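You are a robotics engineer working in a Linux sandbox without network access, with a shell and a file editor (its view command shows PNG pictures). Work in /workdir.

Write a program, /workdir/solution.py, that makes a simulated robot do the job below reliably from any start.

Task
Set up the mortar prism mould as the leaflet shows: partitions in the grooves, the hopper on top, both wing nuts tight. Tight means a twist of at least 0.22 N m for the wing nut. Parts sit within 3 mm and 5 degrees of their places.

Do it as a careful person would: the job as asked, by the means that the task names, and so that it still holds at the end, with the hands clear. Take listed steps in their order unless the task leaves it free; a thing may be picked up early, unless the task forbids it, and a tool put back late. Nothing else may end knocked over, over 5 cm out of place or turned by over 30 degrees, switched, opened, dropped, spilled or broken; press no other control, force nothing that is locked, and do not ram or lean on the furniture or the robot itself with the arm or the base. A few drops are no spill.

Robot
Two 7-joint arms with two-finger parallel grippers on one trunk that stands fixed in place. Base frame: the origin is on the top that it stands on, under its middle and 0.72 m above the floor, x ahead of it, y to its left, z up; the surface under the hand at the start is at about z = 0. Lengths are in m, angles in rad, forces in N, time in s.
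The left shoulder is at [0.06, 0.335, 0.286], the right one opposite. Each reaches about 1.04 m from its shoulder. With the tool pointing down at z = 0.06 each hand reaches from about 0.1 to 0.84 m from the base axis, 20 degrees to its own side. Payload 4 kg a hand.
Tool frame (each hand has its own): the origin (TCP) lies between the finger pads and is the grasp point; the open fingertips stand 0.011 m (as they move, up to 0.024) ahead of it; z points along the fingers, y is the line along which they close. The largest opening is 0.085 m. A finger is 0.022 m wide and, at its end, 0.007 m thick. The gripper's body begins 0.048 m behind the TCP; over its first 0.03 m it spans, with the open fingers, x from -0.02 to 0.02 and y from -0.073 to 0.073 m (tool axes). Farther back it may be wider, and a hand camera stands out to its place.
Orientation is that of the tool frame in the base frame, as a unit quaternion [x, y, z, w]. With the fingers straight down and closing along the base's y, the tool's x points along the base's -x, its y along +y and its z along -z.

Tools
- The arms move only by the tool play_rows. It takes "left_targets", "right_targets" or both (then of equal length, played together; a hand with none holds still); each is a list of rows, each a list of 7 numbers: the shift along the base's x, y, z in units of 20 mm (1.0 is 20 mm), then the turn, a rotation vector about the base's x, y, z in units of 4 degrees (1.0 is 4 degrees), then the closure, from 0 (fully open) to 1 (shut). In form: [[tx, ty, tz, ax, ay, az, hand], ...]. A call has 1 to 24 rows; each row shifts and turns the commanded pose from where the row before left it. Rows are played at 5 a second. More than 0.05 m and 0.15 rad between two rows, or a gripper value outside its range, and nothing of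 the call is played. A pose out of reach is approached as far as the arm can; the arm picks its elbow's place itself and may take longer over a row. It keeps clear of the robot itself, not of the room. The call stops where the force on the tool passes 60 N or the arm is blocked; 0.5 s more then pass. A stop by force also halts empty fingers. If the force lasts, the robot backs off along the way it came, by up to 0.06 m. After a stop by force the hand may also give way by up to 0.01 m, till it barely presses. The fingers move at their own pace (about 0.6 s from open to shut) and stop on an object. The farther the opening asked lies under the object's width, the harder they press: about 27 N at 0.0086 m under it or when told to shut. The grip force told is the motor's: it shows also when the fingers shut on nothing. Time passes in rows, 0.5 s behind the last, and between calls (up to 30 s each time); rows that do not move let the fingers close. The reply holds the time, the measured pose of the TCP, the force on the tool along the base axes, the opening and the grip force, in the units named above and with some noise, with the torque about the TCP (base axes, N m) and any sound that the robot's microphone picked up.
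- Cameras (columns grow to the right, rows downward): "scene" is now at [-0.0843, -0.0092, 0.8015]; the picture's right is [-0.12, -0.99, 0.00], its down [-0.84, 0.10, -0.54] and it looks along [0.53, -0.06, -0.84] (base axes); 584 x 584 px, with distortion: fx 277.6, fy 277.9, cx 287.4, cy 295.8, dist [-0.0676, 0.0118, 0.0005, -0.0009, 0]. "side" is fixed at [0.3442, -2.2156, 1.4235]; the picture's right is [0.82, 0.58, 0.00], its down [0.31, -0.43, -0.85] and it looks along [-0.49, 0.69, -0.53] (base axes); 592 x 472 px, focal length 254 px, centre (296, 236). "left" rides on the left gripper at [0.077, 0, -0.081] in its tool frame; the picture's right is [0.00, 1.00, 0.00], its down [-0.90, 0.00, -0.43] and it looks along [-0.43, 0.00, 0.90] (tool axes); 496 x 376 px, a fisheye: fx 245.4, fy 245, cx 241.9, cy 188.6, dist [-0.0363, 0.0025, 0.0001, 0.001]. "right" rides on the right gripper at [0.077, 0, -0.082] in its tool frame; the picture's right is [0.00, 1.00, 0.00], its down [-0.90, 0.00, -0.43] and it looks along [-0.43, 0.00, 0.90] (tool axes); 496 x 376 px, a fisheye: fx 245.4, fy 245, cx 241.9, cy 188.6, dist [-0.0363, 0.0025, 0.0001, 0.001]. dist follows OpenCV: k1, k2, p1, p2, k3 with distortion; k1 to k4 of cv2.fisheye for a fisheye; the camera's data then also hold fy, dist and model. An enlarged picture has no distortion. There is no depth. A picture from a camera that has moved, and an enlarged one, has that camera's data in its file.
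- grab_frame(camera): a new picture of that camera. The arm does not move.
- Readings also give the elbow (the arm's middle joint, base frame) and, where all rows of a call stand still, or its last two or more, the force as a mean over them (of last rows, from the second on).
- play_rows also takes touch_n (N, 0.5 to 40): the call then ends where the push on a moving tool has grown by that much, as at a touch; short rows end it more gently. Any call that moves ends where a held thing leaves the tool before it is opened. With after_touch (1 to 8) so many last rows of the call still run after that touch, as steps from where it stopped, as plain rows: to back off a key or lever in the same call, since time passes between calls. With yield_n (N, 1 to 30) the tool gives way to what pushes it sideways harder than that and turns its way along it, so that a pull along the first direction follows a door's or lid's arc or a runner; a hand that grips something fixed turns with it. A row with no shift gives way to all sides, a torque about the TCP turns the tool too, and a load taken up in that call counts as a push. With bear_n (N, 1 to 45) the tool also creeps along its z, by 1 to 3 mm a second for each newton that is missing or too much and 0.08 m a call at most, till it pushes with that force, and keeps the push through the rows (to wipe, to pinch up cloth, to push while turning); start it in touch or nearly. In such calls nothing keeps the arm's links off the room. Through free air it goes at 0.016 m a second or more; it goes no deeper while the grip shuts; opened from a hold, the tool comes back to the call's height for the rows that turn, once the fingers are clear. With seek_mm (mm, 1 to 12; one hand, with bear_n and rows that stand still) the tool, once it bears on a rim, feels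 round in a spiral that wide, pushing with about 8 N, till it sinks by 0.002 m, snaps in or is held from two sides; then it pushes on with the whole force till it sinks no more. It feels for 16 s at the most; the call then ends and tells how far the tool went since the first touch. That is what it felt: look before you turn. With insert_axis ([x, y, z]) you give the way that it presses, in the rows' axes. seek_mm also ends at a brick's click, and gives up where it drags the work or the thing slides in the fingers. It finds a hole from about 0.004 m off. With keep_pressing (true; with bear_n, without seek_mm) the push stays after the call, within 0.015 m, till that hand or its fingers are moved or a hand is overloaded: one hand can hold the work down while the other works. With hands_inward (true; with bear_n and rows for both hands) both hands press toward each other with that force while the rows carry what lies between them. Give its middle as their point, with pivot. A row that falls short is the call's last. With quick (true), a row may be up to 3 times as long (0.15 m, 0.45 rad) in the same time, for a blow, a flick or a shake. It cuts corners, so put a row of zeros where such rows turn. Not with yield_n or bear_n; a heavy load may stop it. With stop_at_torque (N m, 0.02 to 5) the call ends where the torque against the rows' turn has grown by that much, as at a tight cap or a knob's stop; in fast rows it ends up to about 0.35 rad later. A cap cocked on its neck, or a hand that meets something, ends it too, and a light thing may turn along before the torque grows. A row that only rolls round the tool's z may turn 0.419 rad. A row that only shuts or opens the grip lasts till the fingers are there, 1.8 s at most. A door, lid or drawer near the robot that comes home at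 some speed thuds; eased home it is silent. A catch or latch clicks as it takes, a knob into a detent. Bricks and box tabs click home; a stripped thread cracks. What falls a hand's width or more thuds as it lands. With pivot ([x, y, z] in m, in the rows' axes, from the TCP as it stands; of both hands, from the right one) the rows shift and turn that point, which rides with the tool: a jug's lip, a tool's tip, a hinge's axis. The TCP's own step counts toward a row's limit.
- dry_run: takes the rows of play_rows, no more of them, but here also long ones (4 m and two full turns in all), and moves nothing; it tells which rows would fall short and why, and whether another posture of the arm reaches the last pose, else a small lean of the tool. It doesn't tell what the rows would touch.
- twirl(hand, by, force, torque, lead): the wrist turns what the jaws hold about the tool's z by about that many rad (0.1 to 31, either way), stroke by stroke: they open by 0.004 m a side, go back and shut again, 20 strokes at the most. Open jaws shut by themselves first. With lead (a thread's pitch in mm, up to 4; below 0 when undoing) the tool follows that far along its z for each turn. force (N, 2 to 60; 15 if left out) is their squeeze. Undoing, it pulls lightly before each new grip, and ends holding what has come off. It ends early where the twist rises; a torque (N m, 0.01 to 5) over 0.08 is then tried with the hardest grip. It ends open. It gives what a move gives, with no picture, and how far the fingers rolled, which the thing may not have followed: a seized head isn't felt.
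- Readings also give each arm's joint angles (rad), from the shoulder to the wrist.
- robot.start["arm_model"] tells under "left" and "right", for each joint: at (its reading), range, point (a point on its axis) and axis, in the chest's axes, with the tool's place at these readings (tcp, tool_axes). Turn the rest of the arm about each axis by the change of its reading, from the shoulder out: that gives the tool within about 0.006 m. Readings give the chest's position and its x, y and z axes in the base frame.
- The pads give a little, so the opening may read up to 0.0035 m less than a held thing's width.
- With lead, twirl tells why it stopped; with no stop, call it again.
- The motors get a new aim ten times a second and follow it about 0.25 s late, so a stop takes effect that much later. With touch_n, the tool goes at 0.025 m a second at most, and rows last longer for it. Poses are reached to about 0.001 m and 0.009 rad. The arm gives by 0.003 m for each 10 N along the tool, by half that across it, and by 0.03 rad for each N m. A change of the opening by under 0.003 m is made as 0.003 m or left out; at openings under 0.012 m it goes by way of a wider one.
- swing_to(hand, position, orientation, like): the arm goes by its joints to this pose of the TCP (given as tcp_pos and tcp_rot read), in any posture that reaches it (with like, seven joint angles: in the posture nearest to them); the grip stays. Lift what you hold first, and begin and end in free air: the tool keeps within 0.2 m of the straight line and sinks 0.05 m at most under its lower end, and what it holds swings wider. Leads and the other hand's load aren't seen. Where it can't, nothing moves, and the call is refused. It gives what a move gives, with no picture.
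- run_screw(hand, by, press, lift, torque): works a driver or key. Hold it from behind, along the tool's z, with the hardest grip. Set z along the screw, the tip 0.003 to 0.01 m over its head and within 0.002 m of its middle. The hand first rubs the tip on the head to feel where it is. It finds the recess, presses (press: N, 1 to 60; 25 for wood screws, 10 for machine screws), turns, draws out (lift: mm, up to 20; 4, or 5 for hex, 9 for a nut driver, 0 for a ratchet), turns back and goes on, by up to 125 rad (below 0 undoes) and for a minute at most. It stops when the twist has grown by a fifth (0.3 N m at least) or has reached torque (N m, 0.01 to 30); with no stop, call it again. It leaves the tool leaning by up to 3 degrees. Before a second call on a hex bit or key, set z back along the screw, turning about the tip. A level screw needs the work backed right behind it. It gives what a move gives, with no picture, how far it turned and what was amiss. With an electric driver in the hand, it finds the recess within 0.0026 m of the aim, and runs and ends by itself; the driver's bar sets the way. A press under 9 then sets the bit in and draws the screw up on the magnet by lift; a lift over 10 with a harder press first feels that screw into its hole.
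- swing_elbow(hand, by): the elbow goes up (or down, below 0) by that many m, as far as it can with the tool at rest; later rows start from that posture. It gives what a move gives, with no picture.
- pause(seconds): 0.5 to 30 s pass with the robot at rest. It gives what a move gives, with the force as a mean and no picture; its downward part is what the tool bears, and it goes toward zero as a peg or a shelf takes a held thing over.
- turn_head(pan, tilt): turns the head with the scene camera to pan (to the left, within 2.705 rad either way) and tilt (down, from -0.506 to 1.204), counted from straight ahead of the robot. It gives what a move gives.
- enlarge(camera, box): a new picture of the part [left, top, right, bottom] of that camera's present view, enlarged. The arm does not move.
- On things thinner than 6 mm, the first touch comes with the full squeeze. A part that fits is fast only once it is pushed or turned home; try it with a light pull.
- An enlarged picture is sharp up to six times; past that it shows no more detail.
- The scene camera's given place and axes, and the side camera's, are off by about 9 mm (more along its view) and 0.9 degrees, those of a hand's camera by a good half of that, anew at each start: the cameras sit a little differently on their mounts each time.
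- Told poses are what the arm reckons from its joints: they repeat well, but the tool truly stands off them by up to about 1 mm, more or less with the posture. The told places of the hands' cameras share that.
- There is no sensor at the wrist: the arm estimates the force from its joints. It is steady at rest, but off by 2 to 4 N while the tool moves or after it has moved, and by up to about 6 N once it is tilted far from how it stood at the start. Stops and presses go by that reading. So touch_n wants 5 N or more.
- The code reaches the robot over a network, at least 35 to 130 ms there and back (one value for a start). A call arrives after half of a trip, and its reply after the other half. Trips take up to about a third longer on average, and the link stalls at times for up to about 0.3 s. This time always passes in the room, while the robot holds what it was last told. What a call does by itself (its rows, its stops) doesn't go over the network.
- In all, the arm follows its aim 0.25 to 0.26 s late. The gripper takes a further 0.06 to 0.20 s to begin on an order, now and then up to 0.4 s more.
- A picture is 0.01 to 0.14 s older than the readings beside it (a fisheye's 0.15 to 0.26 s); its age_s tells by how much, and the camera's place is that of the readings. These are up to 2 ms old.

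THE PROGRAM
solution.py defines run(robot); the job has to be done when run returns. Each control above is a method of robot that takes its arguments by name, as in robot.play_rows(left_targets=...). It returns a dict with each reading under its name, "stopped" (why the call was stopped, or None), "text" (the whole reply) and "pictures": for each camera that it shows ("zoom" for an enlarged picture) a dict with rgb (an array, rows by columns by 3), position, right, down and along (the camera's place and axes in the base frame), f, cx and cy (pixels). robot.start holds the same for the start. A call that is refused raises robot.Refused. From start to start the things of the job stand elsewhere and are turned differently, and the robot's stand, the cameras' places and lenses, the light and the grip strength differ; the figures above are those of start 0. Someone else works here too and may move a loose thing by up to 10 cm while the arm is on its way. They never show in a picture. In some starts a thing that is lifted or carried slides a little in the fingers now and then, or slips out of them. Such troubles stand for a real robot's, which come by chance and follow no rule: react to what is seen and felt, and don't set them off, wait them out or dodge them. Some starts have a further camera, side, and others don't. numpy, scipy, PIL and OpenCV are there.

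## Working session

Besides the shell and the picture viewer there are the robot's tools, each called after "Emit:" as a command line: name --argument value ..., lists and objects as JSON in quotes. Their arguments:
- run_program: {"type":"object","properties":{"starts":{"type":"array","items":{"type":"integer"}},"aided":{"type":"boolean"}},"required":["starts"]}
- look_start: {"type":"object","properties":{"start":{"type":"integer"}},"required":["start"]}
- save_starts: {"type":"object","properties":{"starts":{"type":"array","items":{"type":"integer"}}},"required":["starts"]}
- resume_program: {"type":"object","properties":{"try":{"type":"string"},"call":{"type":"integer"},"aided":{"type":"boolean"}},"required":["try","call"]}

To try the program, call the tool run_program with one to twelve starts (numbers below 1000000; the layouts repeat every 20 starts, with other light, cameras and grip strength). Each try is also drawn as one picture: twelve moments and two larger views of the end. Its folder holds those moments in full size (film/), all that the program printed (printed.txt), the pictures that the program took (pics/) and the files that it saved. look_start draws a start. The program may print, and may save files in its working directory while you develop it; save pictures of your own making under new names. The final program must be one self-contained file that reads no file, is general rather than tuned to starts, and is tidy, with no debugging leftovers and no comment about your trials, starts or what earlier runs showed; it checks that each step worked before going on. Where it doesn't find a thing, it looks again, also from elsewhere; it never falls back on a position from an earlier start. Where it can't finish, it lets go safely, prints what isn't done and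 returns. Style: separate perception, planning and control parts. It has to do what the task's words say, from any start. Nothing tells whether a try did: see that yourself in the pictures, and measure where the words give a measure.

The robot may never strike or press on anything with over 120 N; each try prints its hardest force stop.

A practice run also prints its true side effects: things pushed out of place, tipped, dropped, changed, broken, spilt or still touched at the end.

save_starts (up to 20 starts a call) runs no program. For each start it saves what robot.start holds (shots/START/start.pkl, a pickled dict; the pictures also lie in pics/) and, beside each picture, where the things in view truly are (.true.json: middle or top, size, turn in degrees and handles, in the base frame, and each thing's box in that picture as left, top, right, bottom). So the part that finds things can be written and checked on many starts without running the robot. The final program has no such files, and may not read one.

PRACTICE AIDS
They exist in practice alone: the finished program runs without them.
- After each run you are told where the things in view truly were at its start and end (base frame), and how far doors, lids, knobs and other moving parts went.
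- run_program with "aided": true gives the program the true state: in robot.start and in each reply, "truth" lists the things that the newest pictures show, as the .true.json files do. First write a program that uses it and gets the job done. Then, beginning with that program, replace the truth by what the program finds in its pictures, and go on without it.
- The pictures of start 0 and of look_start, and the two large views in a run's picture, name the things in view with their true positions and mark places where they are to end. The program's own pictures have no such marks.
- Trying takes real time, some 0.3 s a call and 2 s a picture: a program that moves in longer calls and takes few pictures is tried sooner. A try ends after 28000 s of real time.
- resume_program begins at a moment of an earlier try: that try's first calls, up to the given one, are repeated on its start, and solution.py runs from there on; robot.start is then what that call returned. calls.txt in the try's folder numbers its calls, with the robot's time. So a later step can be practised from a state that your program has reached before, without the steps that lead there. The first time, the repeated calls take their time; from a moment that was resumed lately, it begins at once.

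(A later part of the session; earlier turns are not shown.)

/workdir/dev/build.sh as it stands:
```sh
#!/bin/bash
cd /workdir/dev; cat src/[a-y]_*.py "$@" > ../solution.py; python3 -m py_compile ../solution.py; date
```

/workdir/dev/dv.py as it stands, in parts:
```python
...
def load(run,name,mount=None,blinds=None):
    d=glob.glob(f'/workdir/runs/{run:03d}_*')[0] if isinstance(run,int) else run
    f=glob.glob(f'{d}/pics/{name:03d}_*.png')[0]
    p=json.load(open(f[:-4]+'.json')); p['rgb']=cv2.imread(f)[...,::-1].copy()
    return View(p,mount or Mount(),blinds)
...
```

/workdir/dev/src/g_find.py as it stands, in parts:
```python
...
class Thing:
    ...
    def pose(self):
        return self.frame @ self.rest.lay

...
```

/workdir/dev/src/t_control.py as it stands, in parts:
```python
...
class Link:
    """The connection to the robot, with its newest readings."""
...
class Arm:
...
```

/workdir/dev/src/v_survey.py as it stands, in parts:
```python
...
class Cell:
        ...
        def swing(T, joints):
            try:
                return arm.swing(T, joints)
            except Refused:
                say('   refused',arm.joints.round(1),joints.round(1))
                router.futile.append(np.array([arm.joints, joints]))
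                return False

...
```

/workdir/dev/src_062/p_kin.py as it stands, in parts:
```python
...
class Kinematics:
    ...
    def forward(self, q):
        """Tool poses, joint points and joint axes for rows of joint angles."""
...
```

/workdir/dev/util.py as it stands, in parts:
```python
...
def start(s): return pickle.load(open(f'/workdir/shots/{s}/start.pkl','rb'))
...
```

```bash
cd /workdir/dev; awk '$1+0>=95 && $1+0<=166' ../runs/066_start325/log.txt | grep -v 'misfit\|mould\|held\|seated? end\|grasp w\|VARIANT\|down \|----' | cut -c1-170; echo; awk '$1+0>=125 && $1+0<=160' ../runs/066_start323/log.txt | grep -v 'misfit\|mould\|held\|seated? end\|grasp w\|VARIANT\|down \|----' | cut -c1-170; for r in 061 062 064 065 066; do echo $r $(cat ../runs/$r*/log.txt | grep -c ' refused') $(cat ../runs/$r*/log.txt | grep -c 'SETBACK.*no clear way'); done
```

```text
  97 p24 173s   lowered [-0.4  0.4  0.2  0.   0.3  0.3] [-3.5  2.8 -2.8]
 111 p27 187s  see end plate upright (0.4605 -0.0730 0.0197) -87 s0.83 was [ 0.3 -1.8 -0.9  2.7  0.  -0. ]
 111 p27 187s PLAN right slot pitch-35 roll-3 bite20 open30 c3.1
 120 p27 203s    replan [ 1.271  0.065  0.166  1.96   0.531  0.848 -1.155]
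 121 p27 208s   swing right [ 0.3254 -0.006   0.2   ] [ 1.   0.3 -0.4  2.1  1.   0.9 -2.1]
 130 p29 215s   lowered [-0.5 -0.5  0.3  0.2  0.1 -0.1] [-4.2  0.3 -2.7]
 140 p30 232s   swing left [0.2705 0.2757 0.1502] [ 1.   0.3  1.   2.3 -0.3  0.9  0.2]
 141 p30 235s   swing left [0.335 0.309 0.28 ] [ 0.2 -0.   0.1  2.   0.   1.2 -0.1]
 142 p30 240s   swing left [0.3347 0.3091 0.2801] [-1.1 -0.  -1.1  2.  -0.   1.2 -0. ]
 143 p30 242s   swing left [0.2705 0.2764 0.1502] [-2.  -0.6 -1.6  2.2 -0.6  1.1  0.7]
 146 p31 244s  see partition upright (0.2536 0.2756 0.0196) -2 s0.83 was [-0.5  0.2 -5.   0.2  0.2 -0.2]
 146 p31 244s PLAN left slot pitch-12 roll1 bite20 open26 c1.8
 149 p31 249s   swing left [0.3595 0.2761 0.2   ] [-2.1 -0.9 -1.4  1.9 -0.7  1.6  0.9]
 157 p31 267s   swing left [0.4199 0.1301 0.2799] [-2.  -0.7 -1.6  1.6 -0.8  1.7 -0.6]
 158 p31 272s   swing left [0.4199 0.1297 0.28  ] [-1.8 -0.5 -1.7  1.8 -0.7  1.3 -1.8]
 159 p31 272s    refused [-1.8 -0.5 -1.7  1.8 -0.7  1.3 -1.8] [ 0.3  0.3  0.   1.6 -0.2  1.3 -1.3]
 159 p31 272s    replan [-1.763 -0.482 -1.672  1.773 -0.698  1.281 -1.806]
 161 p31 274s    refused [-1.5 -0.4 -1.5  1.8 -0.6  1.3 -1.9] [ 0.2  0.4 -0.7  1.6  0.4  1.5  0.6]
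 161 p31 274s    replan [-1.525 -0.41  -1.508  1.82  -0.616  1.285 -1.897]
 162 p31 278s   swing left [0.3793 0.1305 0.3003] [-1.6 -0.3 -1.7  1.8 -0.5  1.2 -2.1]
 163 p31 278s    refused [-1.6 -0.3 -1.7  1.8 -0.5  1.2 -2.1] [ 0.9  0.3  0.8  1.6 -0.4  1.4 -1.1]
 163 p31 278s    replan [-1.555 -0.276 -1.686  1.819 -0.469  1.192 -2.056]
 164 p31 278s    refused [-1.6 -0.3 -1.7  1.8 -0.5  1.2 -2.1] [ 1.8  0.3  1.6  1.9 -0.5  1.2 -2.1]
 164 p31 278s    replan [-1.555 -0.276 -1.686  1.819 -0.469  1.192 -2.056]
 164 p31 278s    narrow or way out False
 164 p31 278s    narrow or way out False
 164 p31 278s RESULT A out the left arm finds no clear way
 164 p31 278s SETBACK Blocked('the left arm finds no clear way')
 165 p31 278s    refused [-1.6 -0.3 -1.7  1.8 -0.5  1.2 -2.1] [ 0.3  0.3 -1.1  2.1  0.4  1.1  0.2]
 165 p31 278s    replan [-1.555 -0.276 -1.686  1.819 -0.469  1.192 -2.056]
 166 p31 278s    refused [-1.6 -0.3 -1.7  1.8 -0.5  1.2 -2.1] [ 1.2  0.1 -0.   2.1  0.1  1.1  0.6]
 166 p31 278s    replan [-1.555 -0.276 -1.686  1.819 -0.469  1.192 -2.056]

 131 p28 196s   lowered [ 0.3  0.4  0.1  0.2 -0.2  0.2] [-3.   0.2 -3.7]
 139 p29 206s   ease [-1.1 -0.  -0.5  2.  -0.   1.2  0.7]
 140 p29 210s   swing right [ 0.2832 -0.4922  0.2795] [-0.2 -0.1  0.4  2.   0.   1.2  0.6]
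 142 p29 222s   swing left [0.2877 0.1859 0.1993] [-1.4 -0.3 -1.7  2.2 -0.4  1.  -0. ]
 145 p30 223s  see partition upright (0.2871 0.1862 0.0240) -0 s0.91 was [-0.3  1.9 -2.   2.1 -0.  -0.2]
 145 p30 223s PLAN left slot pitch0 roll-1 bite20 open26 c1.4
 154 p30 234s    refused [-1.4 -0.3 -1.7  2.2 -0.3  1.  -0.1] [ 0.8  0.5 -0.6  1.7  0.3  1.1  0.1]
 154 p30 234s    replan [-1.426 -0.304 -1.684  2.157 -0.346  0.986 -0.059]
 155 p30 238s   swing left [0.2865 0.1857 0.1988] [-1.4 -0.4 -1.5  2.2 -0.5  1.1  0.1]
 156 p30 238s    refused [-1.4 -0.4 -1.5  2.2 -0.5  1.1  0.1] [ 0.8  0.3  0.4  1.6 -0.1  1.2  2.8]
 156 p30 238s    replan [-1.393 -0.442 -1.527  2.157 -0.489  1.065  0.129]
 157 p30 248s   swing left [0.4201 0.1303 0.2801] [-2.1 -0.4 -2.2  1.6 -0.3  1.3 -2.2]
 158 p30 248s    refused [-2.1 -0.4 -2.2  1.6 -0.3  1.3 -2.2] [ 0.6  0.1  0.   2.2  0.   0.9 -0.6]
 158 p30 248s    replan [-2.056 -0.394 -2.218  1.599 -0.339  1.323 -2.199]
 158 p30 248s    narrow or way out False
 158 p30 248s    narrow or way out False
 158 p30 248s RESULT A out the left arm finds no clear way
 158 p30 248s SETBACK Blocked('the left arm finds no clear way')
 158 p30 248s    narrow or way out False
061 26 11
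062 13 12
064 16 1
065 22 11
066 75 6
```

```bash
cd /workdir/dev; cat src/p_kin.py src/q_route.py; cat t14.py
```

```text
# ======================================================================
# Planning: the arms' kinematics, clearances and routes
# ======================================================================


class Kinematics:
    """One 7-joint arm, from the robot's own account of its joints."""

    def __init__(self, model, chest):
        self.at = np.array(model["at"])
        self.limits = np.array(model["range"])
        self.points = apply(chest, model["point"])
        self.axes = unit(np.array(model["axis"]) @ chest[:3, :3].T)
        tool = Rotation.from_matrix(np.array(model["tool_axes"]).T).as_matrix()
        self.tool = chest @ pose(model["tcp"], tool)
        upright, points, axes = (a[0] for a in self.forward(np.zeros((1, 7))))
        self.signs = np.sign(axes[:, 1] + axes[:, 2])
        self.shoulder = np.array([points[0, 0], points[0, 1], points[1, 2]])
        self.upper = points[3, 2] - points[1, 2]
        self.fore = points[5, 2] - points[3, 2]
        self.hand = upright[2, 3] - points[5, 2]
        self.upright = upright[:3, :3]

    def forward(self, q):
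        """Tool poses, joint points and joint axes for rows of joint angles."""
        n = len(q)
        R, t = np.tile(np.eye(3), (n, 1, 1)), np.zeros((n, 3))
        points, axes = np.empty((n, 7, 3)), np.empty((n, 7, 3))
        for j in range(7):
            points[:, j] = R @ self.points[j] + t
            axes[:, j] = R @ self.axes[j]
            K = np.cross(np.eye(3), self.axes[j])
            angle = (q[:, j] - self.at[j])[:, None, None]
            R = R @ (np.eye(3) + np.sin(angle) * K + (1 - np.cos(angle)) * (K @ K))
            t = points[:, j] - R @ self.points[j]
        T = np.tile(np.eye(4), (n, 1, 1))
        T[:, :3, :3] = R @ self.tool[:3, :3]
        T[:, :3, 3] = R @ self.tool[:3, 3] + t
        return T, points, axes

    def settle(self, q, T, steps=4):
        """The least change of the joints q that brings the tool to T, and the error left."""
        q = np.array(q, float)
        for step in range(steps + 1):
            now, points, axes = self.forward(q)
            spin = Rotation.from_matrix(T[..., :3, :3] @ now[:, :3, :3].transpose(0, 2, 1))
            error = np.hstack([T[..., :3, 3] - now[:, :3, 3], spin.as_rotvec()])
            if step == steps:
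                return q, np.linalg.norm(error, axis=1)
            J = np.concatenate([np.cross(axes, now[:, None, :3, 3] - points), axes], axis=2)
            gram = J.transpose(0, 2, 1) @ J + 1e-4 * np.eye(6)
            q += (J @ np.linalg.solve(gram, error[..., None]))[..., 0]

    def margin(self, q):
        """How far the joints are from their nearest limit."""
        return np.minimum(q - self.limits[:, 0], self.limits[:, 1] - q).min(axis=-1)

    def postures(self, T, swivels):
        """Joint angles that reach T with the elbow swung that far from its highest place."""
        to_wrist = T[:3, 3] - self.hand * T[:3, 2] - self.shoulder
        reach = np.linalg.norm(to_wrist)
        bend = (reach ** 2 - self.upper ** 2 - self.fore ** 2) / (2 * self.upper * self.fore)
        if abs(bend) > 0.985:
            return np.empty((0, 7))
        way = to_wrist / reach
        up = unit(Z - way[2] * way)
        along = (reach ** 2 + self.upper ** 2 - self.fore ** 2) / (2 * reach)
        out = np.cos(swivels)[:, None] * up + np.sin(swivels)[:, None] * np.cross(way, up)
        elbow = along * way + np.sqrt(self.upper ** 2 - along ** 2) * out
        upper, fore = unit(elbow), unit(to_wrist - elbow)
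        hinge = unit(np.cross(upper, fore))
        first = np.stack([np.cross(hinge, upper), hinge, upper], axis=2)
        second = np.stack([np.cross(hinge, fore), hinge, fore], axis=2)
        last = second.transpose(0, 2, 1) @ T[:3, :3] @ self.upright.T

        def angles(R, side):
            return np.stack([np.arctan2(side * R[:, 1, 2], side * R[:, 0, 2]),
                             side * np.arccos(np.clip(R[:, 2, 2], -1, 1)),
                             np.arctan2(side * R[:, 2, 1], -side * R[:, 2, 0])], axis=1)

        elbows = np.full((len(swivels), 1), np.arccos(bend))
        q = np.vstack([np.hstack([angles(first, side), elbows, angles(last, 1)]) for side in (1, -1)]) * self.signs
        q = q[self.margin(q) > 0]
        if not len(q):
            return q
        q, error = self.settle(q, T, 3)
        return q[(error < 0.001) & (self.margin(q) > 0)]


JOINT_MARGIN = 0.12
LINK_CLEARANCE, TRAVEL_CLEARANCE, NARROW = 0.015, 0.012, 0.4
TRUNK = box(-0.16, 0.05, -0.05, 0.05, 0, 0.9)


def least_gap(solids, centres, radii):
    """For each row of sphere centres, the least distance of its spheres to the solids."""
    middle = (centres.min(axis=1) + centres.max(axis=1)) / 2
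    extent = (np.linalg.norm(centres - middle[:, None], axis=2) + radii).max(axis=1)
    near = solids.gaps(middle) < extent + 0.05
    least = np.full(len(centres), 0.05)
    for i in np.flatnonzero(near.any(axis=1)):
        rows = near[i]
        gaps = solids.only([i]).gaps(centres[rows].reshape(-1, 3)).reshape(rows.sum(), -1) - radii
        least[rows] = np.minimum(least[rows], gaps.min(axis=1))
    return least


def carried(body, poses):
    """The body's sphere centres at each of the poses."""
    poses = np.asarray(poses)
    return body.centres @ poses[:, :3, :3].transpose(0, 2, 1) + poses[:, None, :3, 3]


def body_gap(solids, body, poses):
    return least_gap(solids, carried(body, poses), body.radii)


def sphere_gap(centres, radii, others, other_radii):
    between = np.linalg.norm(centres[:, :, None] - others[..., None, :, :], axis=3)
    return (between - radii[:, None] - other_radii).min(axis=(1, 2))


def link_spheres(kinematics, q):
    """Sphere centres along upper arm, forearm and wrist for rows of joint angles, and their radii."""
    tools, points, _ = kinematics.forward(q)
    shoulder, elbow, wrist, flange = points[:, 1], points[:, 3], points[:, 5], points[:, 6]
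    chain = [shoulder + s * (elbow - shoulder) for s in np.linspace(0.3, 1, 7)]
    chain += [elbow + s * (wrist - elbow) for s in np.linspace(0.2, 1, 7)]
    chain += [wrist + s * (flange - wrist) for s in np.linspace(0.3, 0.95, 4)]
    radii = [0.052] * 5 + [0.06, 0.072, 0.058] + [0.05] * 5 + [0.058] + [0.048] * 4
    return np.stack(chain, axis=1), np.array(radii), tools


def straight(A, B, extra_turn=0.0, step=0.04, turn_step=0.13):
    """Tool poses from A to B; the roll about the tool's z is changed by extra_turn."""
    axis = np.cross(A[:3, 2], B[:3, 2])
    lean = unit(axis) * np.arctan2(np.linalg.norm(axis), A[:3, 2] @ B[:3, 2])
    rest = (Rotation.from_rotvec(lean).as_matrix() @ A[:3, :3]).T @ B[:3, :3]
    roll = np.arctan2(rest[1, 0], rest[0, 0]) + extra_turn
    if distance(A, B) < 1e-4 and np.linalg.norm(lean) < 1e-3:
        turn_step *= 2.5
    n = int(np.ceil(max(distance(A, B) / step, np.hypot(roll, np.linalg.norm(lean)) / turn_step, 1e-3)))
    shares = np.arange(1, n + 1)[:, None] / n
    poses = np.tile(np.eye(4), (n, 1, 1))
    poses[:, :3, 3] = A[:3, 3] + shares * (B[:3, 3] - A[:3, 3])
    poses[:, :3, :3] = (Rotation.from_rotvec(shares * lean).as_matrix() @ A[:3, :3]
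                        @ Rotation.from_rotvec(shares * roll * Z).as_matrix())
    return list(poses)


def through(poses, step=0.04):
    return [T for A, B in zip(poses, poses[1:]) for T in straight(A, B, step=step)]


class Route:
    """Tool poses to follow, with swings by the joints (each to a pose and a posture) between two stretches."""

    def __init__(self, before, swings=(), after=()):
        self.before, self.swings, self.after = list(before), list(swings), list(after)

    def __len__(self):
        return len(self.before) + len(self.after) + 20 * len(self.swings)


def raised(T, height, x=None, y=None):
    return pose([T[0, 3] if x is None else x, T[1, 3] if y is None else y, max(T[2, 3], height)], T[:3, :3])


class Router:
    """Finds postures and routes for one arm among fixed solids and the other arm."""

    def __init__(self, kinematics, solids, other_arm, body):
        self.kinematics, self.other_arm, self.body = kinematics, other_arm, body
        self.link_room, self.hand_room = LINK_CLEARANCE, TRAVEL_CLEARANCE
        self.futile = []
        x, y, z = kinematics.shoulder
        self.inward = -np.sign(y)
        self.column = cylinder(x, y, 0.05, 0, z + 0.06)
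        self.solids = solids + TRUNK + cylinder(x, -y, 0.052, 0, z + 0.06)

    def narrow(self):
        """Make do with less clearance from now on. Returns whether that is a change."""
        ample = self.link_room == LINK_CLEARANCE
        self.link_room, self.hand_room = NARROW * LINK_CLEARANCE, NARROW * TRAVEL_CLEARANCE
        return ample

    def link_gap(self, q):
        """How far the arm's links are from everything, and the hand from the robot itself."""
        centres, radii, tools = link_spheres(self.kinematics, q)
        hand = carried(Spheres(self.body.centres[::4], self.body.radii[::4]), tools), self.body.radii[::4]
        other = self.other_arm.centres, self.other_arm.radii
        return np.min([least_gap(self.solids, centres, radii),
                       least_gap(self.column, centres[:, 10:], radii[10:]) + 0.01,
                       sphere_gap(centres, radii, *other), sphere_gap(*hand, *other) + 0.008,
                       sphere_gap(*hand, centres[:, :7], radii[:7])], axis=0)

    def hand_gap(self, poses):
        return body_gap(self.solids + self.column, self.body, poses)

    def trace(self, q, poses):
        """The joint angles along tool poses, for each row of q, and whether the arm can follow."""
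        trail, able = [], np.ones(len(q), bool)
        floor = np.minimum(JOINT_MARGIN, self.kinematics.margin(q) - 0.01)
        for T in poses:
            before = q
            q, error = self.kinematics.settle(q, T, 2)
            able &= (error < 0.002) & (self.kinematics.margin(q) > floor) & (np.abs(q - before).max(axis=1) < 0.45)
            trail.append(q)
            if not able.any():
                break
        return np.stack(trail, axis=1), able

    def awkwardness(self, q):
        """Least for an elbow that is high and inward, with shoulder and wrist bent the usual way."""
        elbow = self.kinematics.forward(q)[1][:, 3]
        return -3 * elbow[:, 2] - self.inward * elbow[:, 1] + 0.8 * (q[:, 1] < 0) + 0.8 * (q[:, 5] < 0)

    def postures(self, T, then=()):
        """Clear postures at T from which the tool can go on through `then`, the best first."""
        q = self.kinematics.postures(T, np.linspace(-1.5, 1.5, 21))
        q = q[self.kinematics.margin(q) > JOINT_MARGIN + 0.04]
        if not len(q):
            return q
        trail, able = self.trace(q, [T] + through([T, *then]))
        q, trail = q[able], trail[able]
        if not len(q):
            return q
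        ends = trail[:, [0, trail.shape[1] // 2, -1]]
        gap = self.link_gap(ends.reshape(-1, 7)).reshape(len(q), -1).min(axis=1)
        order = np.argsort(self.awkwardness(q) - 20 * gap - 2 * np.minimum(self.kinematics.margin(trail).min(axis=1), 0.6))
        return q[order[gap[order] > self.link_room + 0.003]]

    def follows(self, q, poses, then=()):
        """The joint angles at the last pose, if the links stay clear all the way and through `then`."""
        trail, able = self.trace(q[None], poses + through([poses[-1], *then]))
        if not able[0]:
            return None
        gaps = self.link_gap(np.vstack([q, trail[0]]))
        return trail[0, len(poses) - 1] if gaps.min() > min(self.link_room, gaps[0] - MM) else None

    def can_swing(self, first, last, clear):
        """Whether a swing between two postures keeps near the straight line, level and clear."""
        if any(np.abs([first, last] - ends)[:, :4].max() < 0.7 for ends in self.futile):
            return False
        swing = np.linspace(first, last, 30)
        tools = self.kinematics.forward(swing)[0]
        stray = tools[:, :3, 3] - np.linspace(tools[0, :3, 3], tools[-1, :3, 3], 30)
        if (np.linalg.norm(stray, axis=1).max() > (0.1 if self.futile else 0.17)
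                or tools[:, 2, 3].min() < tools[[0, -1], 2, 3].min() - 0.04
                or tools[:, 2, 2].max() > tools[[0, -1], 2, 2].max() + 0.3):
            return False
        gaps = self.link_gap(swing)
        return gaps.min() > min(self.link_room, gaps[0] - MM) and clear(tools)

    def easier_posture(self, q, T):
        """A much less awkward posture for the same tool pose, to which the arm can swing; or None."""
        limit = self.awkwardness(q[None])[0] - 0.35
        return next((other for other in self.postures(T)[:8] if self.awkwardness(other[None])[0] < limit
                     and self.can_swing(q, other, lambda tools: self.hand_gap(tools).min() > 2 * TRAVEL_CLEARANCE)), None)

    @staticmethod
    def unbending(q):
        """The postures by which a wrist that is bent backward straightens, rolls by half a turn, and bends the usual way."""
        rolled = q - np.pi * np.sign(q) * (0, 0, 0, 0, 1, 0, 1)
        postures = np.array([q, rolled, rolled])
        postures[:, 5] *= (0.1, -0.1, -1)
        return postures[:3 * (q[5] < 0)]

    def swing_chain(self, first, lasts, hubs, clear):
        """A short chain of swings from `first` to one of `lasts`, by way of the hubs; None if none is found."""
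        nodes = np.vstack([first, lasts, *hubs])
        apart = np.linalg.norm((nodes[:, None] - nodes) * (1, 1, 1, 1, 0.7, 0.7, 0.3), axis=2)
        left = apart[:, 1:len(lasts) + 1].min(axis=1)
        queue, done = [(0.0, 0.0, [0])], set()
        for _ in range(1500):
            while queue and queue[0][2][-1] in done:
                heapq.heappop(queue)
            if not queue:
                break
            _, cost, chain = heapq.heappop(queue)
            if len(chain) > 1 and not self.can_swing(*nodes[chain[-2:]], clear):
                continue
            if 0 < chain[-1] <= len(lasts):
                return nodes[chain[1:]]
            done.add(chain[-1])
            for node, step in enumerate(0.5 + apart[chain[-1]] ** 2):
                heapq.heappush(queue, (cost + step + 2 * left[node], cost + step, chain + [node]))
        return None

    def route(self, q, start, goal, then=(), swings=0):
        """A clear route from the present pose to the goal, with no swing, one or several; or None."""
        ends = self.hand_gap([start, goal])
        if ends[1] < 0:
            return None
        limits = np.minimum(ends - MM, self.hand_room)

        def clear(poses):
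            away = np.linalg.norm(np.array(poses)[:, None, :3, 3] - [start[:3, 3], goal[:3, 3]], axis=2)
            return (self.hand_gap(poses) > np.minimum((limits + 0.05 * away).min(axis=1), self.hand_room)).all()

        def distinct(poses):
            return poses[:1] + [B for A, B in zip(poses, poses[1:]) if distance(A, B) > MM]

        def legs(A, B):
            lift, drop = raised(start, A[2, 3]), raised(goal, B[2, 3])
            return through(distinct([start, lift, A]), 0.03), through(distinct([B, drop, goal]), 0.03)

        mid_y = self.kinematics.shoulder[1] + 0.2 * self.inward
        stations = [(start, goal)] + [(raised(start, h), raised(goal, h)) for h in (0.15, 0.2, 0.3)]
        stations += [(raised(start, h, x, y), raised(goal, h, x, y))
                     for h in (0.2, 0.3) for x, y in ((0.36, None), (0.38, mid_y), (0.45, mid_y))]
        for A, B in stations if not swings else ():
            out, back = legs(A, B)
            roll = rotation_between(A, B) @ A[:3, 2]
            for extra in (0.0, -2 * np.pi * np.sign(roll)):
                poses = out + straight(A, B, extra) + back
                if clear(poses) and self.follows(q, poses, then) is not None:
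                    return Route(poses)

        arrivals = self.postures(goal, then) if swings else ()
        for A, B in (stations[2:] if swings == 1 else stations[:4]) if len(arrivals) else ():
            out, back = legs(A, B)
            first = self.follows(q, out) if out else q
            if first is None or not clear(out + [B] + back):
                continue
            trail, able = self.trace(arrivals[:12], [goal] + back[::-1] + [B])
            lasts = [last for last in trail[able, -1] if self.follows(last, [B] + back, then) is not None]
            if not lasts or min(A[2, 3], B[2, 3]) < 0.12:
                continue
            turned = [turn(Z, yaw) @ A for yaw in np.arange(6) * np.pi / 3]
            hubs = [A, B] + [raised(T, 0.28, 0.42, y) for T in turned for y in (mid_y, mid_y + 0.2 * self.inward)]
            hubs = [self.unbending(first)] + [self.postures(T)[::3] for T in hubs] if swings > 1 else []
            chain = self.swing_chain(first, lasts, hubs, clear)
            if chain is not None:
                return Route(out, zip([*self.kinematics.forward(chain)[0][:-1], B], chain), back)
        return None

    def way_out(self, q, start):
        """A short move that takes the hand clear of what it stands close to, or the joints off their limits; or None."""
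        def freedom(poses, joints):
            return np.minimum(self.hand_gap(poses) / self.hand_room, 1.5).mean() + min(4 * self.kinematics.margin(joints[None])[0], 2.5)

        best, least = (freedom([start], q) + 0.15, None), min(self.hand_gap([start])[0], self.hand_room)
        for bearing, (out, up) in itertools.product(np.arange(12) * np.pi / 6, ((0.04, 0.02), (0.07, 0.04), (0.05, 0))):
            poses = straight(start, moved(start, turn(Z, bearing)[:3, :3] @ (out, 0, up)), step=0.01)
            joints = self.follows(q, poses) if self.hand_gap(poses).min() > least - 0.2 * MM else None
            if joints is not None and freedom(poses, joints) > best[0]:
                best = freedom(poses, joints), poses
        return best[1]

    def best_route(self, q, start, goals, then):
        """A route to one of the goals: an early one, by a short way, if possible without a swing."""
        for swings in (0, 1, 2):
            best = None
            for rank, goal in enumerate(goals):
                if best and best[0] < 2 * rank + len(straight(start, goal)):
                    continue
                route = self.route(q, start, goal, then, swings)
                if route and (not best or 2 * rank + len(route) < best[0]):
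                    best = 2 * rank + len(route), route
            if best:
                return best[1]
        return None
from vw import *
def load_go(f):
    d=pickle.load(open(f,'rb')); st=start(int(f.split('start')[1].split('/')[0])%20)
    chest = pose(st["chest position"], np.array(st["chest axes"]).T)
    K=Kinematics(st['arm_model'][d['side']],chest)
    return d,K,Router(K,Solids(**d['solids']),Spheres(**d['other']),Spheres(**d['hand']))
if __name__=='__main__':
  for f in sys.argv[1:]:
    d,K,R=load_go('/workdir/runs/'+f)
    r=R.best_route(d['q'],d['pose'],d['goals'],d['then'])
    print(f,d['side'],d['q'].round(1),d['pose'][:3,3].round(3),r and (len(r.before),len(r.after)))
    q=d['q']
    for T,q2 in (r.swings if r else ()):
        sw=np.linspace(q,q2,30); tools=K.forward(sw)[0]
        stray=np.linalg.norm(tools[:,:3,3]-np.linspace(tools[0,:3,3],tools[-1,:3,3],30),axis=1).max()
        print('   ->',T[:3,3].round(3),q2.round(1),'stray %.3f sink %.3f tilt %.0f %.0f %.0f margin %.2f'%(stray,tools[[0,-1],2,3].min()-tools[:,2,3].min(),*np.arccos(-np.array([tools[0,2,2],tools[:,2,2].max(),tools[-1,2,2]]))/DEG,K.margin(q2[None])[0]),'gap %.3f'%R.link_gap(sw).min()); q=q2
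```

```bash
cd /workdir/runs; grep -i 'refus' 066_start323/calls.txt | head -5 | cut -c1-400; sed -n 150,160p 066_start323/calls.txt | cut -c1-260; for r in 064_start283 064_start285 064_start286 065_start306 066_start326; do echo == $r; grep -A9 'see partition' $r/log.txt | grep 'swing left\|PLAN\|refused' | head -5 | cut -c1-130;  grep -B4 'see partition' $r/log.txt | grep 'swing left' | head -3 | cut -c1-130; done
```

```text
150 230.1 s play_rows
151 231.5 s play_rows
152 232.4 s play_rows
153 234.2 s play_rows
154 238.2 s swing_to
155 248.5 s swing_to
156 264.8 s play_rows
157 267.2 s play_rows
158 269.6 s play_rows
159 272.0 s play_rows
160 274.5 s play_rows
== 064_start283
== 064_start285
 207 p50 330s PLAN left slot pitch0 roll-0 bite20 open26 c1.8
 216 p50 348s   swing left [ 0.2575 -0.0912  0.2002] [ 1.3  0.5  0.3  1.6 -0.1  1.1  0.6]
 245 p58 382s PLAN left slot pitch-12 roll1 bite20 open26 c1.9
 281 p66 431s PLAN left slot pitch0 roll1 bite20 open26 c2.0
 321 p74 493s PLAN right -> partition upright (0.1600 0.1080 0.0195) 88 s1.00 pitch0 roll-0 bite20 open26 c5.1
== 064_start286
== 065_start306
 239 p49 409s PLAN left slot pitch-12 roll-1 bite20 open26 c1.7
 275 p57 461s PLAN left slot pitch-12 roll0 bite20 open26 c1.8
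 312 p65 510s PLAN left slot pitch0 roll2 bite20 open26 c2.0
 349 p73 561s PLAN left slot pitch-25 roll-9 bite20 open29 c3.3
 232 p47 403s   swing left [0.3054 0.3676 0.2   ] [-0.1  0.2 -0.   2.1  0.   1.1  0.1]
== 066_start326
 156 p32 246s PLAN left slot pitch-12 roll-1 bite20 open26 c1.7
 165 p32 262s    refused [-2.4 -0.3 -2.   2.1 -0.2  1.1  0.5] [ 0.7  0.7 -1.   1.6  0.6  1.4 -0.2]
 166 p32 272s   swing left [0.4207 0.1294 0.2802] [-1.8 -0.4 -1.8  1.8 -0.6  1.2 -1.9]
 167 p32 272s    refused [-1.8 -0.4 -1.8  1.8 -0.6  1.2 -1.9] [-0.4  0.3 -1.   1.8  0.2  1.  -2.7]
 169 p32 275s    refused [-1.6 -0.3 -1.7  1.9 -0.5  1.2 -2. ] [ 0.3  0.4 -0.5  1.8  0.4  1.2  0.6]
 255 p38 460s   swing left [0.3342 0.3576 0.2797] [ 0.4 -0.1  0.5  2.   0.   1.2  0. ]grep: 064_start283/log.txt: No such file or directory
grep: 064_start283/log.txt: No such file or directory
grep: 064_start286/log.txt: No such file or directory
grep: 064_start286/log.txt: No such file or directory
```

```bash
cd /workdir/dev; sed -n 154,163p ../runs/066_start325/calls.txt; cat > probe3.py <<'E'
np.set_printoptions(precision=2,suppress=True,linewidth=200)
def say(*a): pass
def run(robot):
    import pickle
    st=pickle.load(open('/workdir/shots/5/start.pkl','rb'))
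    robot.start.setdefault('arm_model',st['arm_model']); robot.start['pictures']=st['pictures']
    for k in ('chest position','chest axes'): robot.start.setdefault(k,st[k])
    L=Link(robot); a,b=Arm(L,'left'),Arm(L,'right'); a.other,b.other=b,a
    K=a.kinematics; q0=a.joints; T0=a.pose; print(q0,T0[:3,3],a.opening,b.joints,b.pose[:3,3])
    for q in ([0.3,0.3,0.,1.6,-0.2,1.3,-1.3],[0.2,0.4,-0.7,1.6,0.4,1.5,0.6],[0.9,0.3,0.8,1.6,-0.4,1.4,-1.1],[1.8,0.3,1.6,1.9,-0.5,1.2,-2.1],[0.3,0.3,-1.1,2.1,0.4,1.1,0.2],[1.2,0.1,0,2.1,0.1,1.1,0.6],[-1.3,0,-1.3,1.8,0,1.3,-2],[0,0,0,1.8,0,1.3,-2]):
        q=np.array(q); T=K.forward(q[None])[0][0]
        try: a.swing(T,q); print('ok',q,a.joints); a.swing(T0,q0); print('  back',a.joints)
        except Setback as e: print(q,e)
E
./build.sh probe3.py
```

```text
154 257.5 s play_rows
155 258.4 s play_rows
156 261.9 s play_rows
157 267.4 s swing_to
158 271.5 s swing_to
159 274.4 s play_rows
160 278.5 s swing_to
161 311.0 s swing_to
162 312.9 s play_rows
163 322.0 s swing_to
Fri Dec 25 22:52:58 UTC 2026
```

Emit:
resume_program --try "066_start325" --call 158 --aided true

```text
start 325: the program ran to its end; ended at 277 s after 9 calls; force stops 0; side effects: pm wall1 is still touched; picture: runs/067_start325/film.png
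truly, at the start (base frame, m): partition plate middle [0.426, 0.354, 0.02], turned 108.0 degrees; partition plate middle [0.253, 0.275, 0.025], turned -2.0 degrees; partition plate middle [0.271, 0.213, 0.025], turned 174.0 degrees; partition plate middle [0.455, 0.2, 0.023], turned -5.0 degrees; grooved end plate middle [0.463, -0.072, 0.02], turned -176.0 degrees; grooved end plate middle [0.338, 0.098, 0.025], turned -90.0 degrees; filling hopper middle [0.398, -0.375, 0.014], turned -8.0 degrees; clamp sleeve middle [0.505, -0.021, 0.013], turned 177.0 degrees; clamp sleeve middle [0.445, -0.232, 0.013], turned -174.0 degrees; wing nut middle [0.514, 0.043, 0.009], turned 112.0 degrees; wing nut middle [0.497, -0.232, 0.009], turned -112.0 degrees; leaflet middle [0.647, -0.042, 0.133], turned -90.0 degrees
truly, at the end (base frame, m): partition plate middle [0.426, 0.354, 0.02], turned 108.0 degrees; partition plate middle [0.421, 0.128, 0.26], turned 118.0 degrees; partition plate middle [0.271, 0.213, 0.025], turned 174.0 degrees; partition plate middle [0.455, 0.2, 0.023], turned -5.0 degrees; grooved end plate middle [0.334, -0.005, 0.032], turned 90.0 degrees; grooved end plate middle [0.334, -0.178, 0.032], turned -90.0 degrees; filling hopper middle [0.398, -0.375, 0.014], turned -8.0 degrees; clamp sleeve middle [0.505, -0.021, 0.013], turned 177.0 degrees; clamp sleeve middle [0.445, -0.232, 0.013], turned -174.0 degrees; wing nut middle [0.514, 0.043, 0.009], turned 112.0 degrees; wing nut middle [0.497, -0.232, 0.009], turned -112.0 degrees; steel roller middle [0.295, -0.555, 0.021], turned -90.0 degrees; steel roller middle [0.295, -0.617, 0.021], turned -90.0 degrees; steel roller middle [0.451, -0.555, 0.021], turned -90.0 degrees; steel roller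 middle [0.451, -0.617, 0.021], turned -90.0 degrees; steel roller middle [0.295, -0.679, 0.021], turned -90.0 degrees
[-1.76 -0.48 -1.67  1.77 -0.7   1.28 -1.81] [0.42 0.13 0.28] 0.0101 [ 0.24  0.05  0.83  1.91 -0.04  1.19  0.61] [ 0.33 -0.49  0.28]
[ 0.3  0.3  0.   1.6 -0.2  1.3 -1.3] swing_to was refused: it found no way there; nothing moved
[ 0.2  0.4 -0.7  1.6  0.4  1.5  0.6] swing_to was refused: it found no way there; nothing moved
[ 0.9  0.3  0.8  1.6 -0.4  1.4 -1.1] swing_to was refused: it found no way there; nothing moved
[ 1.8  0.3  1.6  1.9 -0.5  1.2 -2.1] swing_to was refused: it found no way there; nothing moved
[ 0.3  0.3 -1.1  2.1  0.4  1.1  0.2] swing_to was refused: it found no way there; nothing moved
[1.2 0.1 0.  2.1 0.1 1.1 0.6] swing_to was refused: it found no way there; nothing moved
ok [-1.3  0.  -1.3  1.8  0.   1.3 -2. ] [-1.26 -0.01 -1.25  1.8  -0.01  1.29 -1.98]
  back [-1.76 -0.51 -1.64  1.77 -0.72  1.31 -1.78]
[ 0.   0.   0.   1.8  0.   1.3 -2. ] swing_to was refused: it found no way there; nothing moved
```

```bash
cd /workdir/dev; ls; wc -l src/*; cat cycle.py
```

```text
L.sh
both.sh
build.sh
cal0.pkl
cal1.pkl
cyc.py
cycle.py
dimfit.py
drops.py
dv.py
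ed.py
final.sh
hooks.py
ik1.py
inject.py
kin.py
layouts.py
lg.sh
lim.py
m1.py
m2.py
m3.py
m4.py
p1.py
p10.py
p11.py
p12.py
p13.py
p14.py
p15.py
p16.py
p17.py
p2.py
p3.py
p4.py
p5.py
p6.py
p7.py
p8.py
p9.py
plib.py
probe0.py
probe2.py
probe3.py
probe_elbow.py
probe_lib.py
show.py
src
src_061
src_062
stress1.py
stress2.py
strict.py
t1.py
t10.py
t11.py
t12.py
t13.py
t14.py
t15.py
t16.py
t18.py
t19.py
t2.py
t20.py
t21.py
t22.py
t23.py
t3.py
t4.py
t5.py
t6.py
t7.py
t8.py
t9.py
top.py
util.py
vw.py
    97 src/a_geom.py
   156 src/b_solids.py
    90 src/c_gripper.py
   161 src/d_parts.py
   215 src/e_view.py
    36 src/f_colour.py
   188 src/g_find.py
   274 src/h_parts.py
   169 src/i_askew.py
    89 src/p_kin.py
   276 src/q_route.py
   252 src/r_scene.py
   365 src/s_plan.py
   199 src/t_control.py
   161 src/v_survey.py
   461 src/w_skills.py
   135 src/y_job.py
  3324 total
LIMIT=1250; CY={'n':0,'v':'A','e':np.eye(4),'real':2,'r':None}
def truth(*a): pass
def lead(arm, entry):
    r=CY['r']
    if CY['n']%3==0: CY['err']=(r.uniform(-1.5,1.5),r.uniform(-1.5,1.5),r.uniform(-2,2)); CY['order']=r.permutation(3)
    v=CY['v']='ABC'[CY['order'][CY['n']%3]]; CY['n']+=1
    far = -np.sign(arm.pose[:3, 0] @ entry[:3, 0])
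    ex,ef,en=CY['err']; say('VARIANT',v,np.round(CY['err'],1))
    entry=entry@shift(far*ex*MM,(ef+en)/2*MM,0)@turn(Z,far*(ef-en)/166)
    corner = shift(far * PARTITION_SIZE[0] / 2, 0, -PLATE_HEIGHT / 2)
    def tool(ahead, aside, depth, dip, wag):
        there = shift(far * ahead * MM, aside * MM, -depth * MM) @ turn(Z, wag * DEG) @ turn(Y, far * dip * DEG)
        return arm.tool_for(entry @ corner @ there @ inverse(corner))
    dips=[tool(-6, 0, depth, dip, 0) for depth, dip in ((-3, 0), (-3, 0), (1, 1.6), (6, 3.3), (6, 3.3))]
    if v=='A':
        waves = np.sin(np.arange(1, 21) * np.pi / 4)
        arm.play(dips + [tool(ahead, 2 * wave, 6, 3.3, 0) for ahead, wave in zip(np.linspace(-3, 2, 16), waves)])
        say('   nosed',six(inverse(entry)@arm.part),arm.force,arm.reading('moment'))
        arm.play([tool(2, 0, 6, dip, 0.9 * wave) for dip, wave in zip(np.linspace(2.2, 0, 20), waves)] + [tool(0, 0, 8, 0, 0)] * 2)
    else:
        phases=np.arange(1,25)*np.pi/4; fading=np.linspace(1,.2,24); waves=fading*np.sin(phases)
        arm.play(dips + [tool(ahead, 3 * wave, 6, 3.3, 0) for ahead, wave in zip(np.linspace(-2, 1, 24), waves)])
        say('   nosed',six(inverse(entry)@arm.part),arm.force,arm.reading('moment'))
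        arm.play([tool(1, 0, 6, dip, 0.9 * wave) for dip, wave in zip(np.linspace(2.2, 0, 20), np.sin(phases))] + [tool(0, 0, 8, 0, 0)] * 2)
        if v=='C':
            arm.play([tool(0,4*a*np.sin(t),8,0,far*4*a*(np.sin(t)-np.cos(t))/2.9) for a,t in zip(fading,phases)]+[tool(0,0,8,0,0)]*2)
Fitter.lead_into_grooves=staticmethod(lead)
_confirm=Fitter.confirm
def confirm(self,arm,slot,part):
    if slot.kind is not PARTITION: return _confirm(self,arm,slot,part)
    try: r=_confirm(self,arm,slot,part)
    except Lost:
        say('RESULT',CY['v'],'miss',self.scene.steps[1].index(slot))
        if CY['real']>0: CY['real']-=1; raise
        self.scene.replace(None,askew(PARTITION,part) if part[2,3]>.036 else standing(PARTITION,part)); CY['fast']=None
        raise Setback('miss')
    say('RESULT',CY['v'],'ok',self.scene.steps[1].index(slot)); CY['good']=CY.get('good',0)+1
    if CY['good']%4 or not self.scene.vacant(PARTITION):
        t,slot.thing=slot.thing,None; self.scene.replace(None,t); CY['fast']=(t,arm)
    return r
Fitter.confirm=confirm
_insert=Fitter.insert
def insert(self,arm,slot,goal):
    try: _insert(self,arm,slot,goal)
    except Setback as e:
        if slot.kind is PARTITION: say('RESULT',CY['v'],'out',e)
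        raise
Fitter.insert=insert
_advance=Job.advance
def advance(self):
    f,CY['fast']=CY.get('fast'),None
    if NOW['t']>LIMIT-110 and not any(a.held for a in self.arms): raise RuntimeError('enough')
    if f:
        plan=self.onward([f[0]],[f[1]])
        if plan:
            checkpoint(self.fitter)
            with self.attempting(plan): return self.fitter.perform(plan)
    return _advance(self)
Job.advance=advance
Job.clear_the_way=lambda self: None
MOST_SETBACKS_IN_A_ROW=100
_run0=run
def run(robot):
    CY['r']=np.random.default_rng(int(np.asarray(robot.start['pictures']['scene']['rgb']).sum())); _run0(robot)
```

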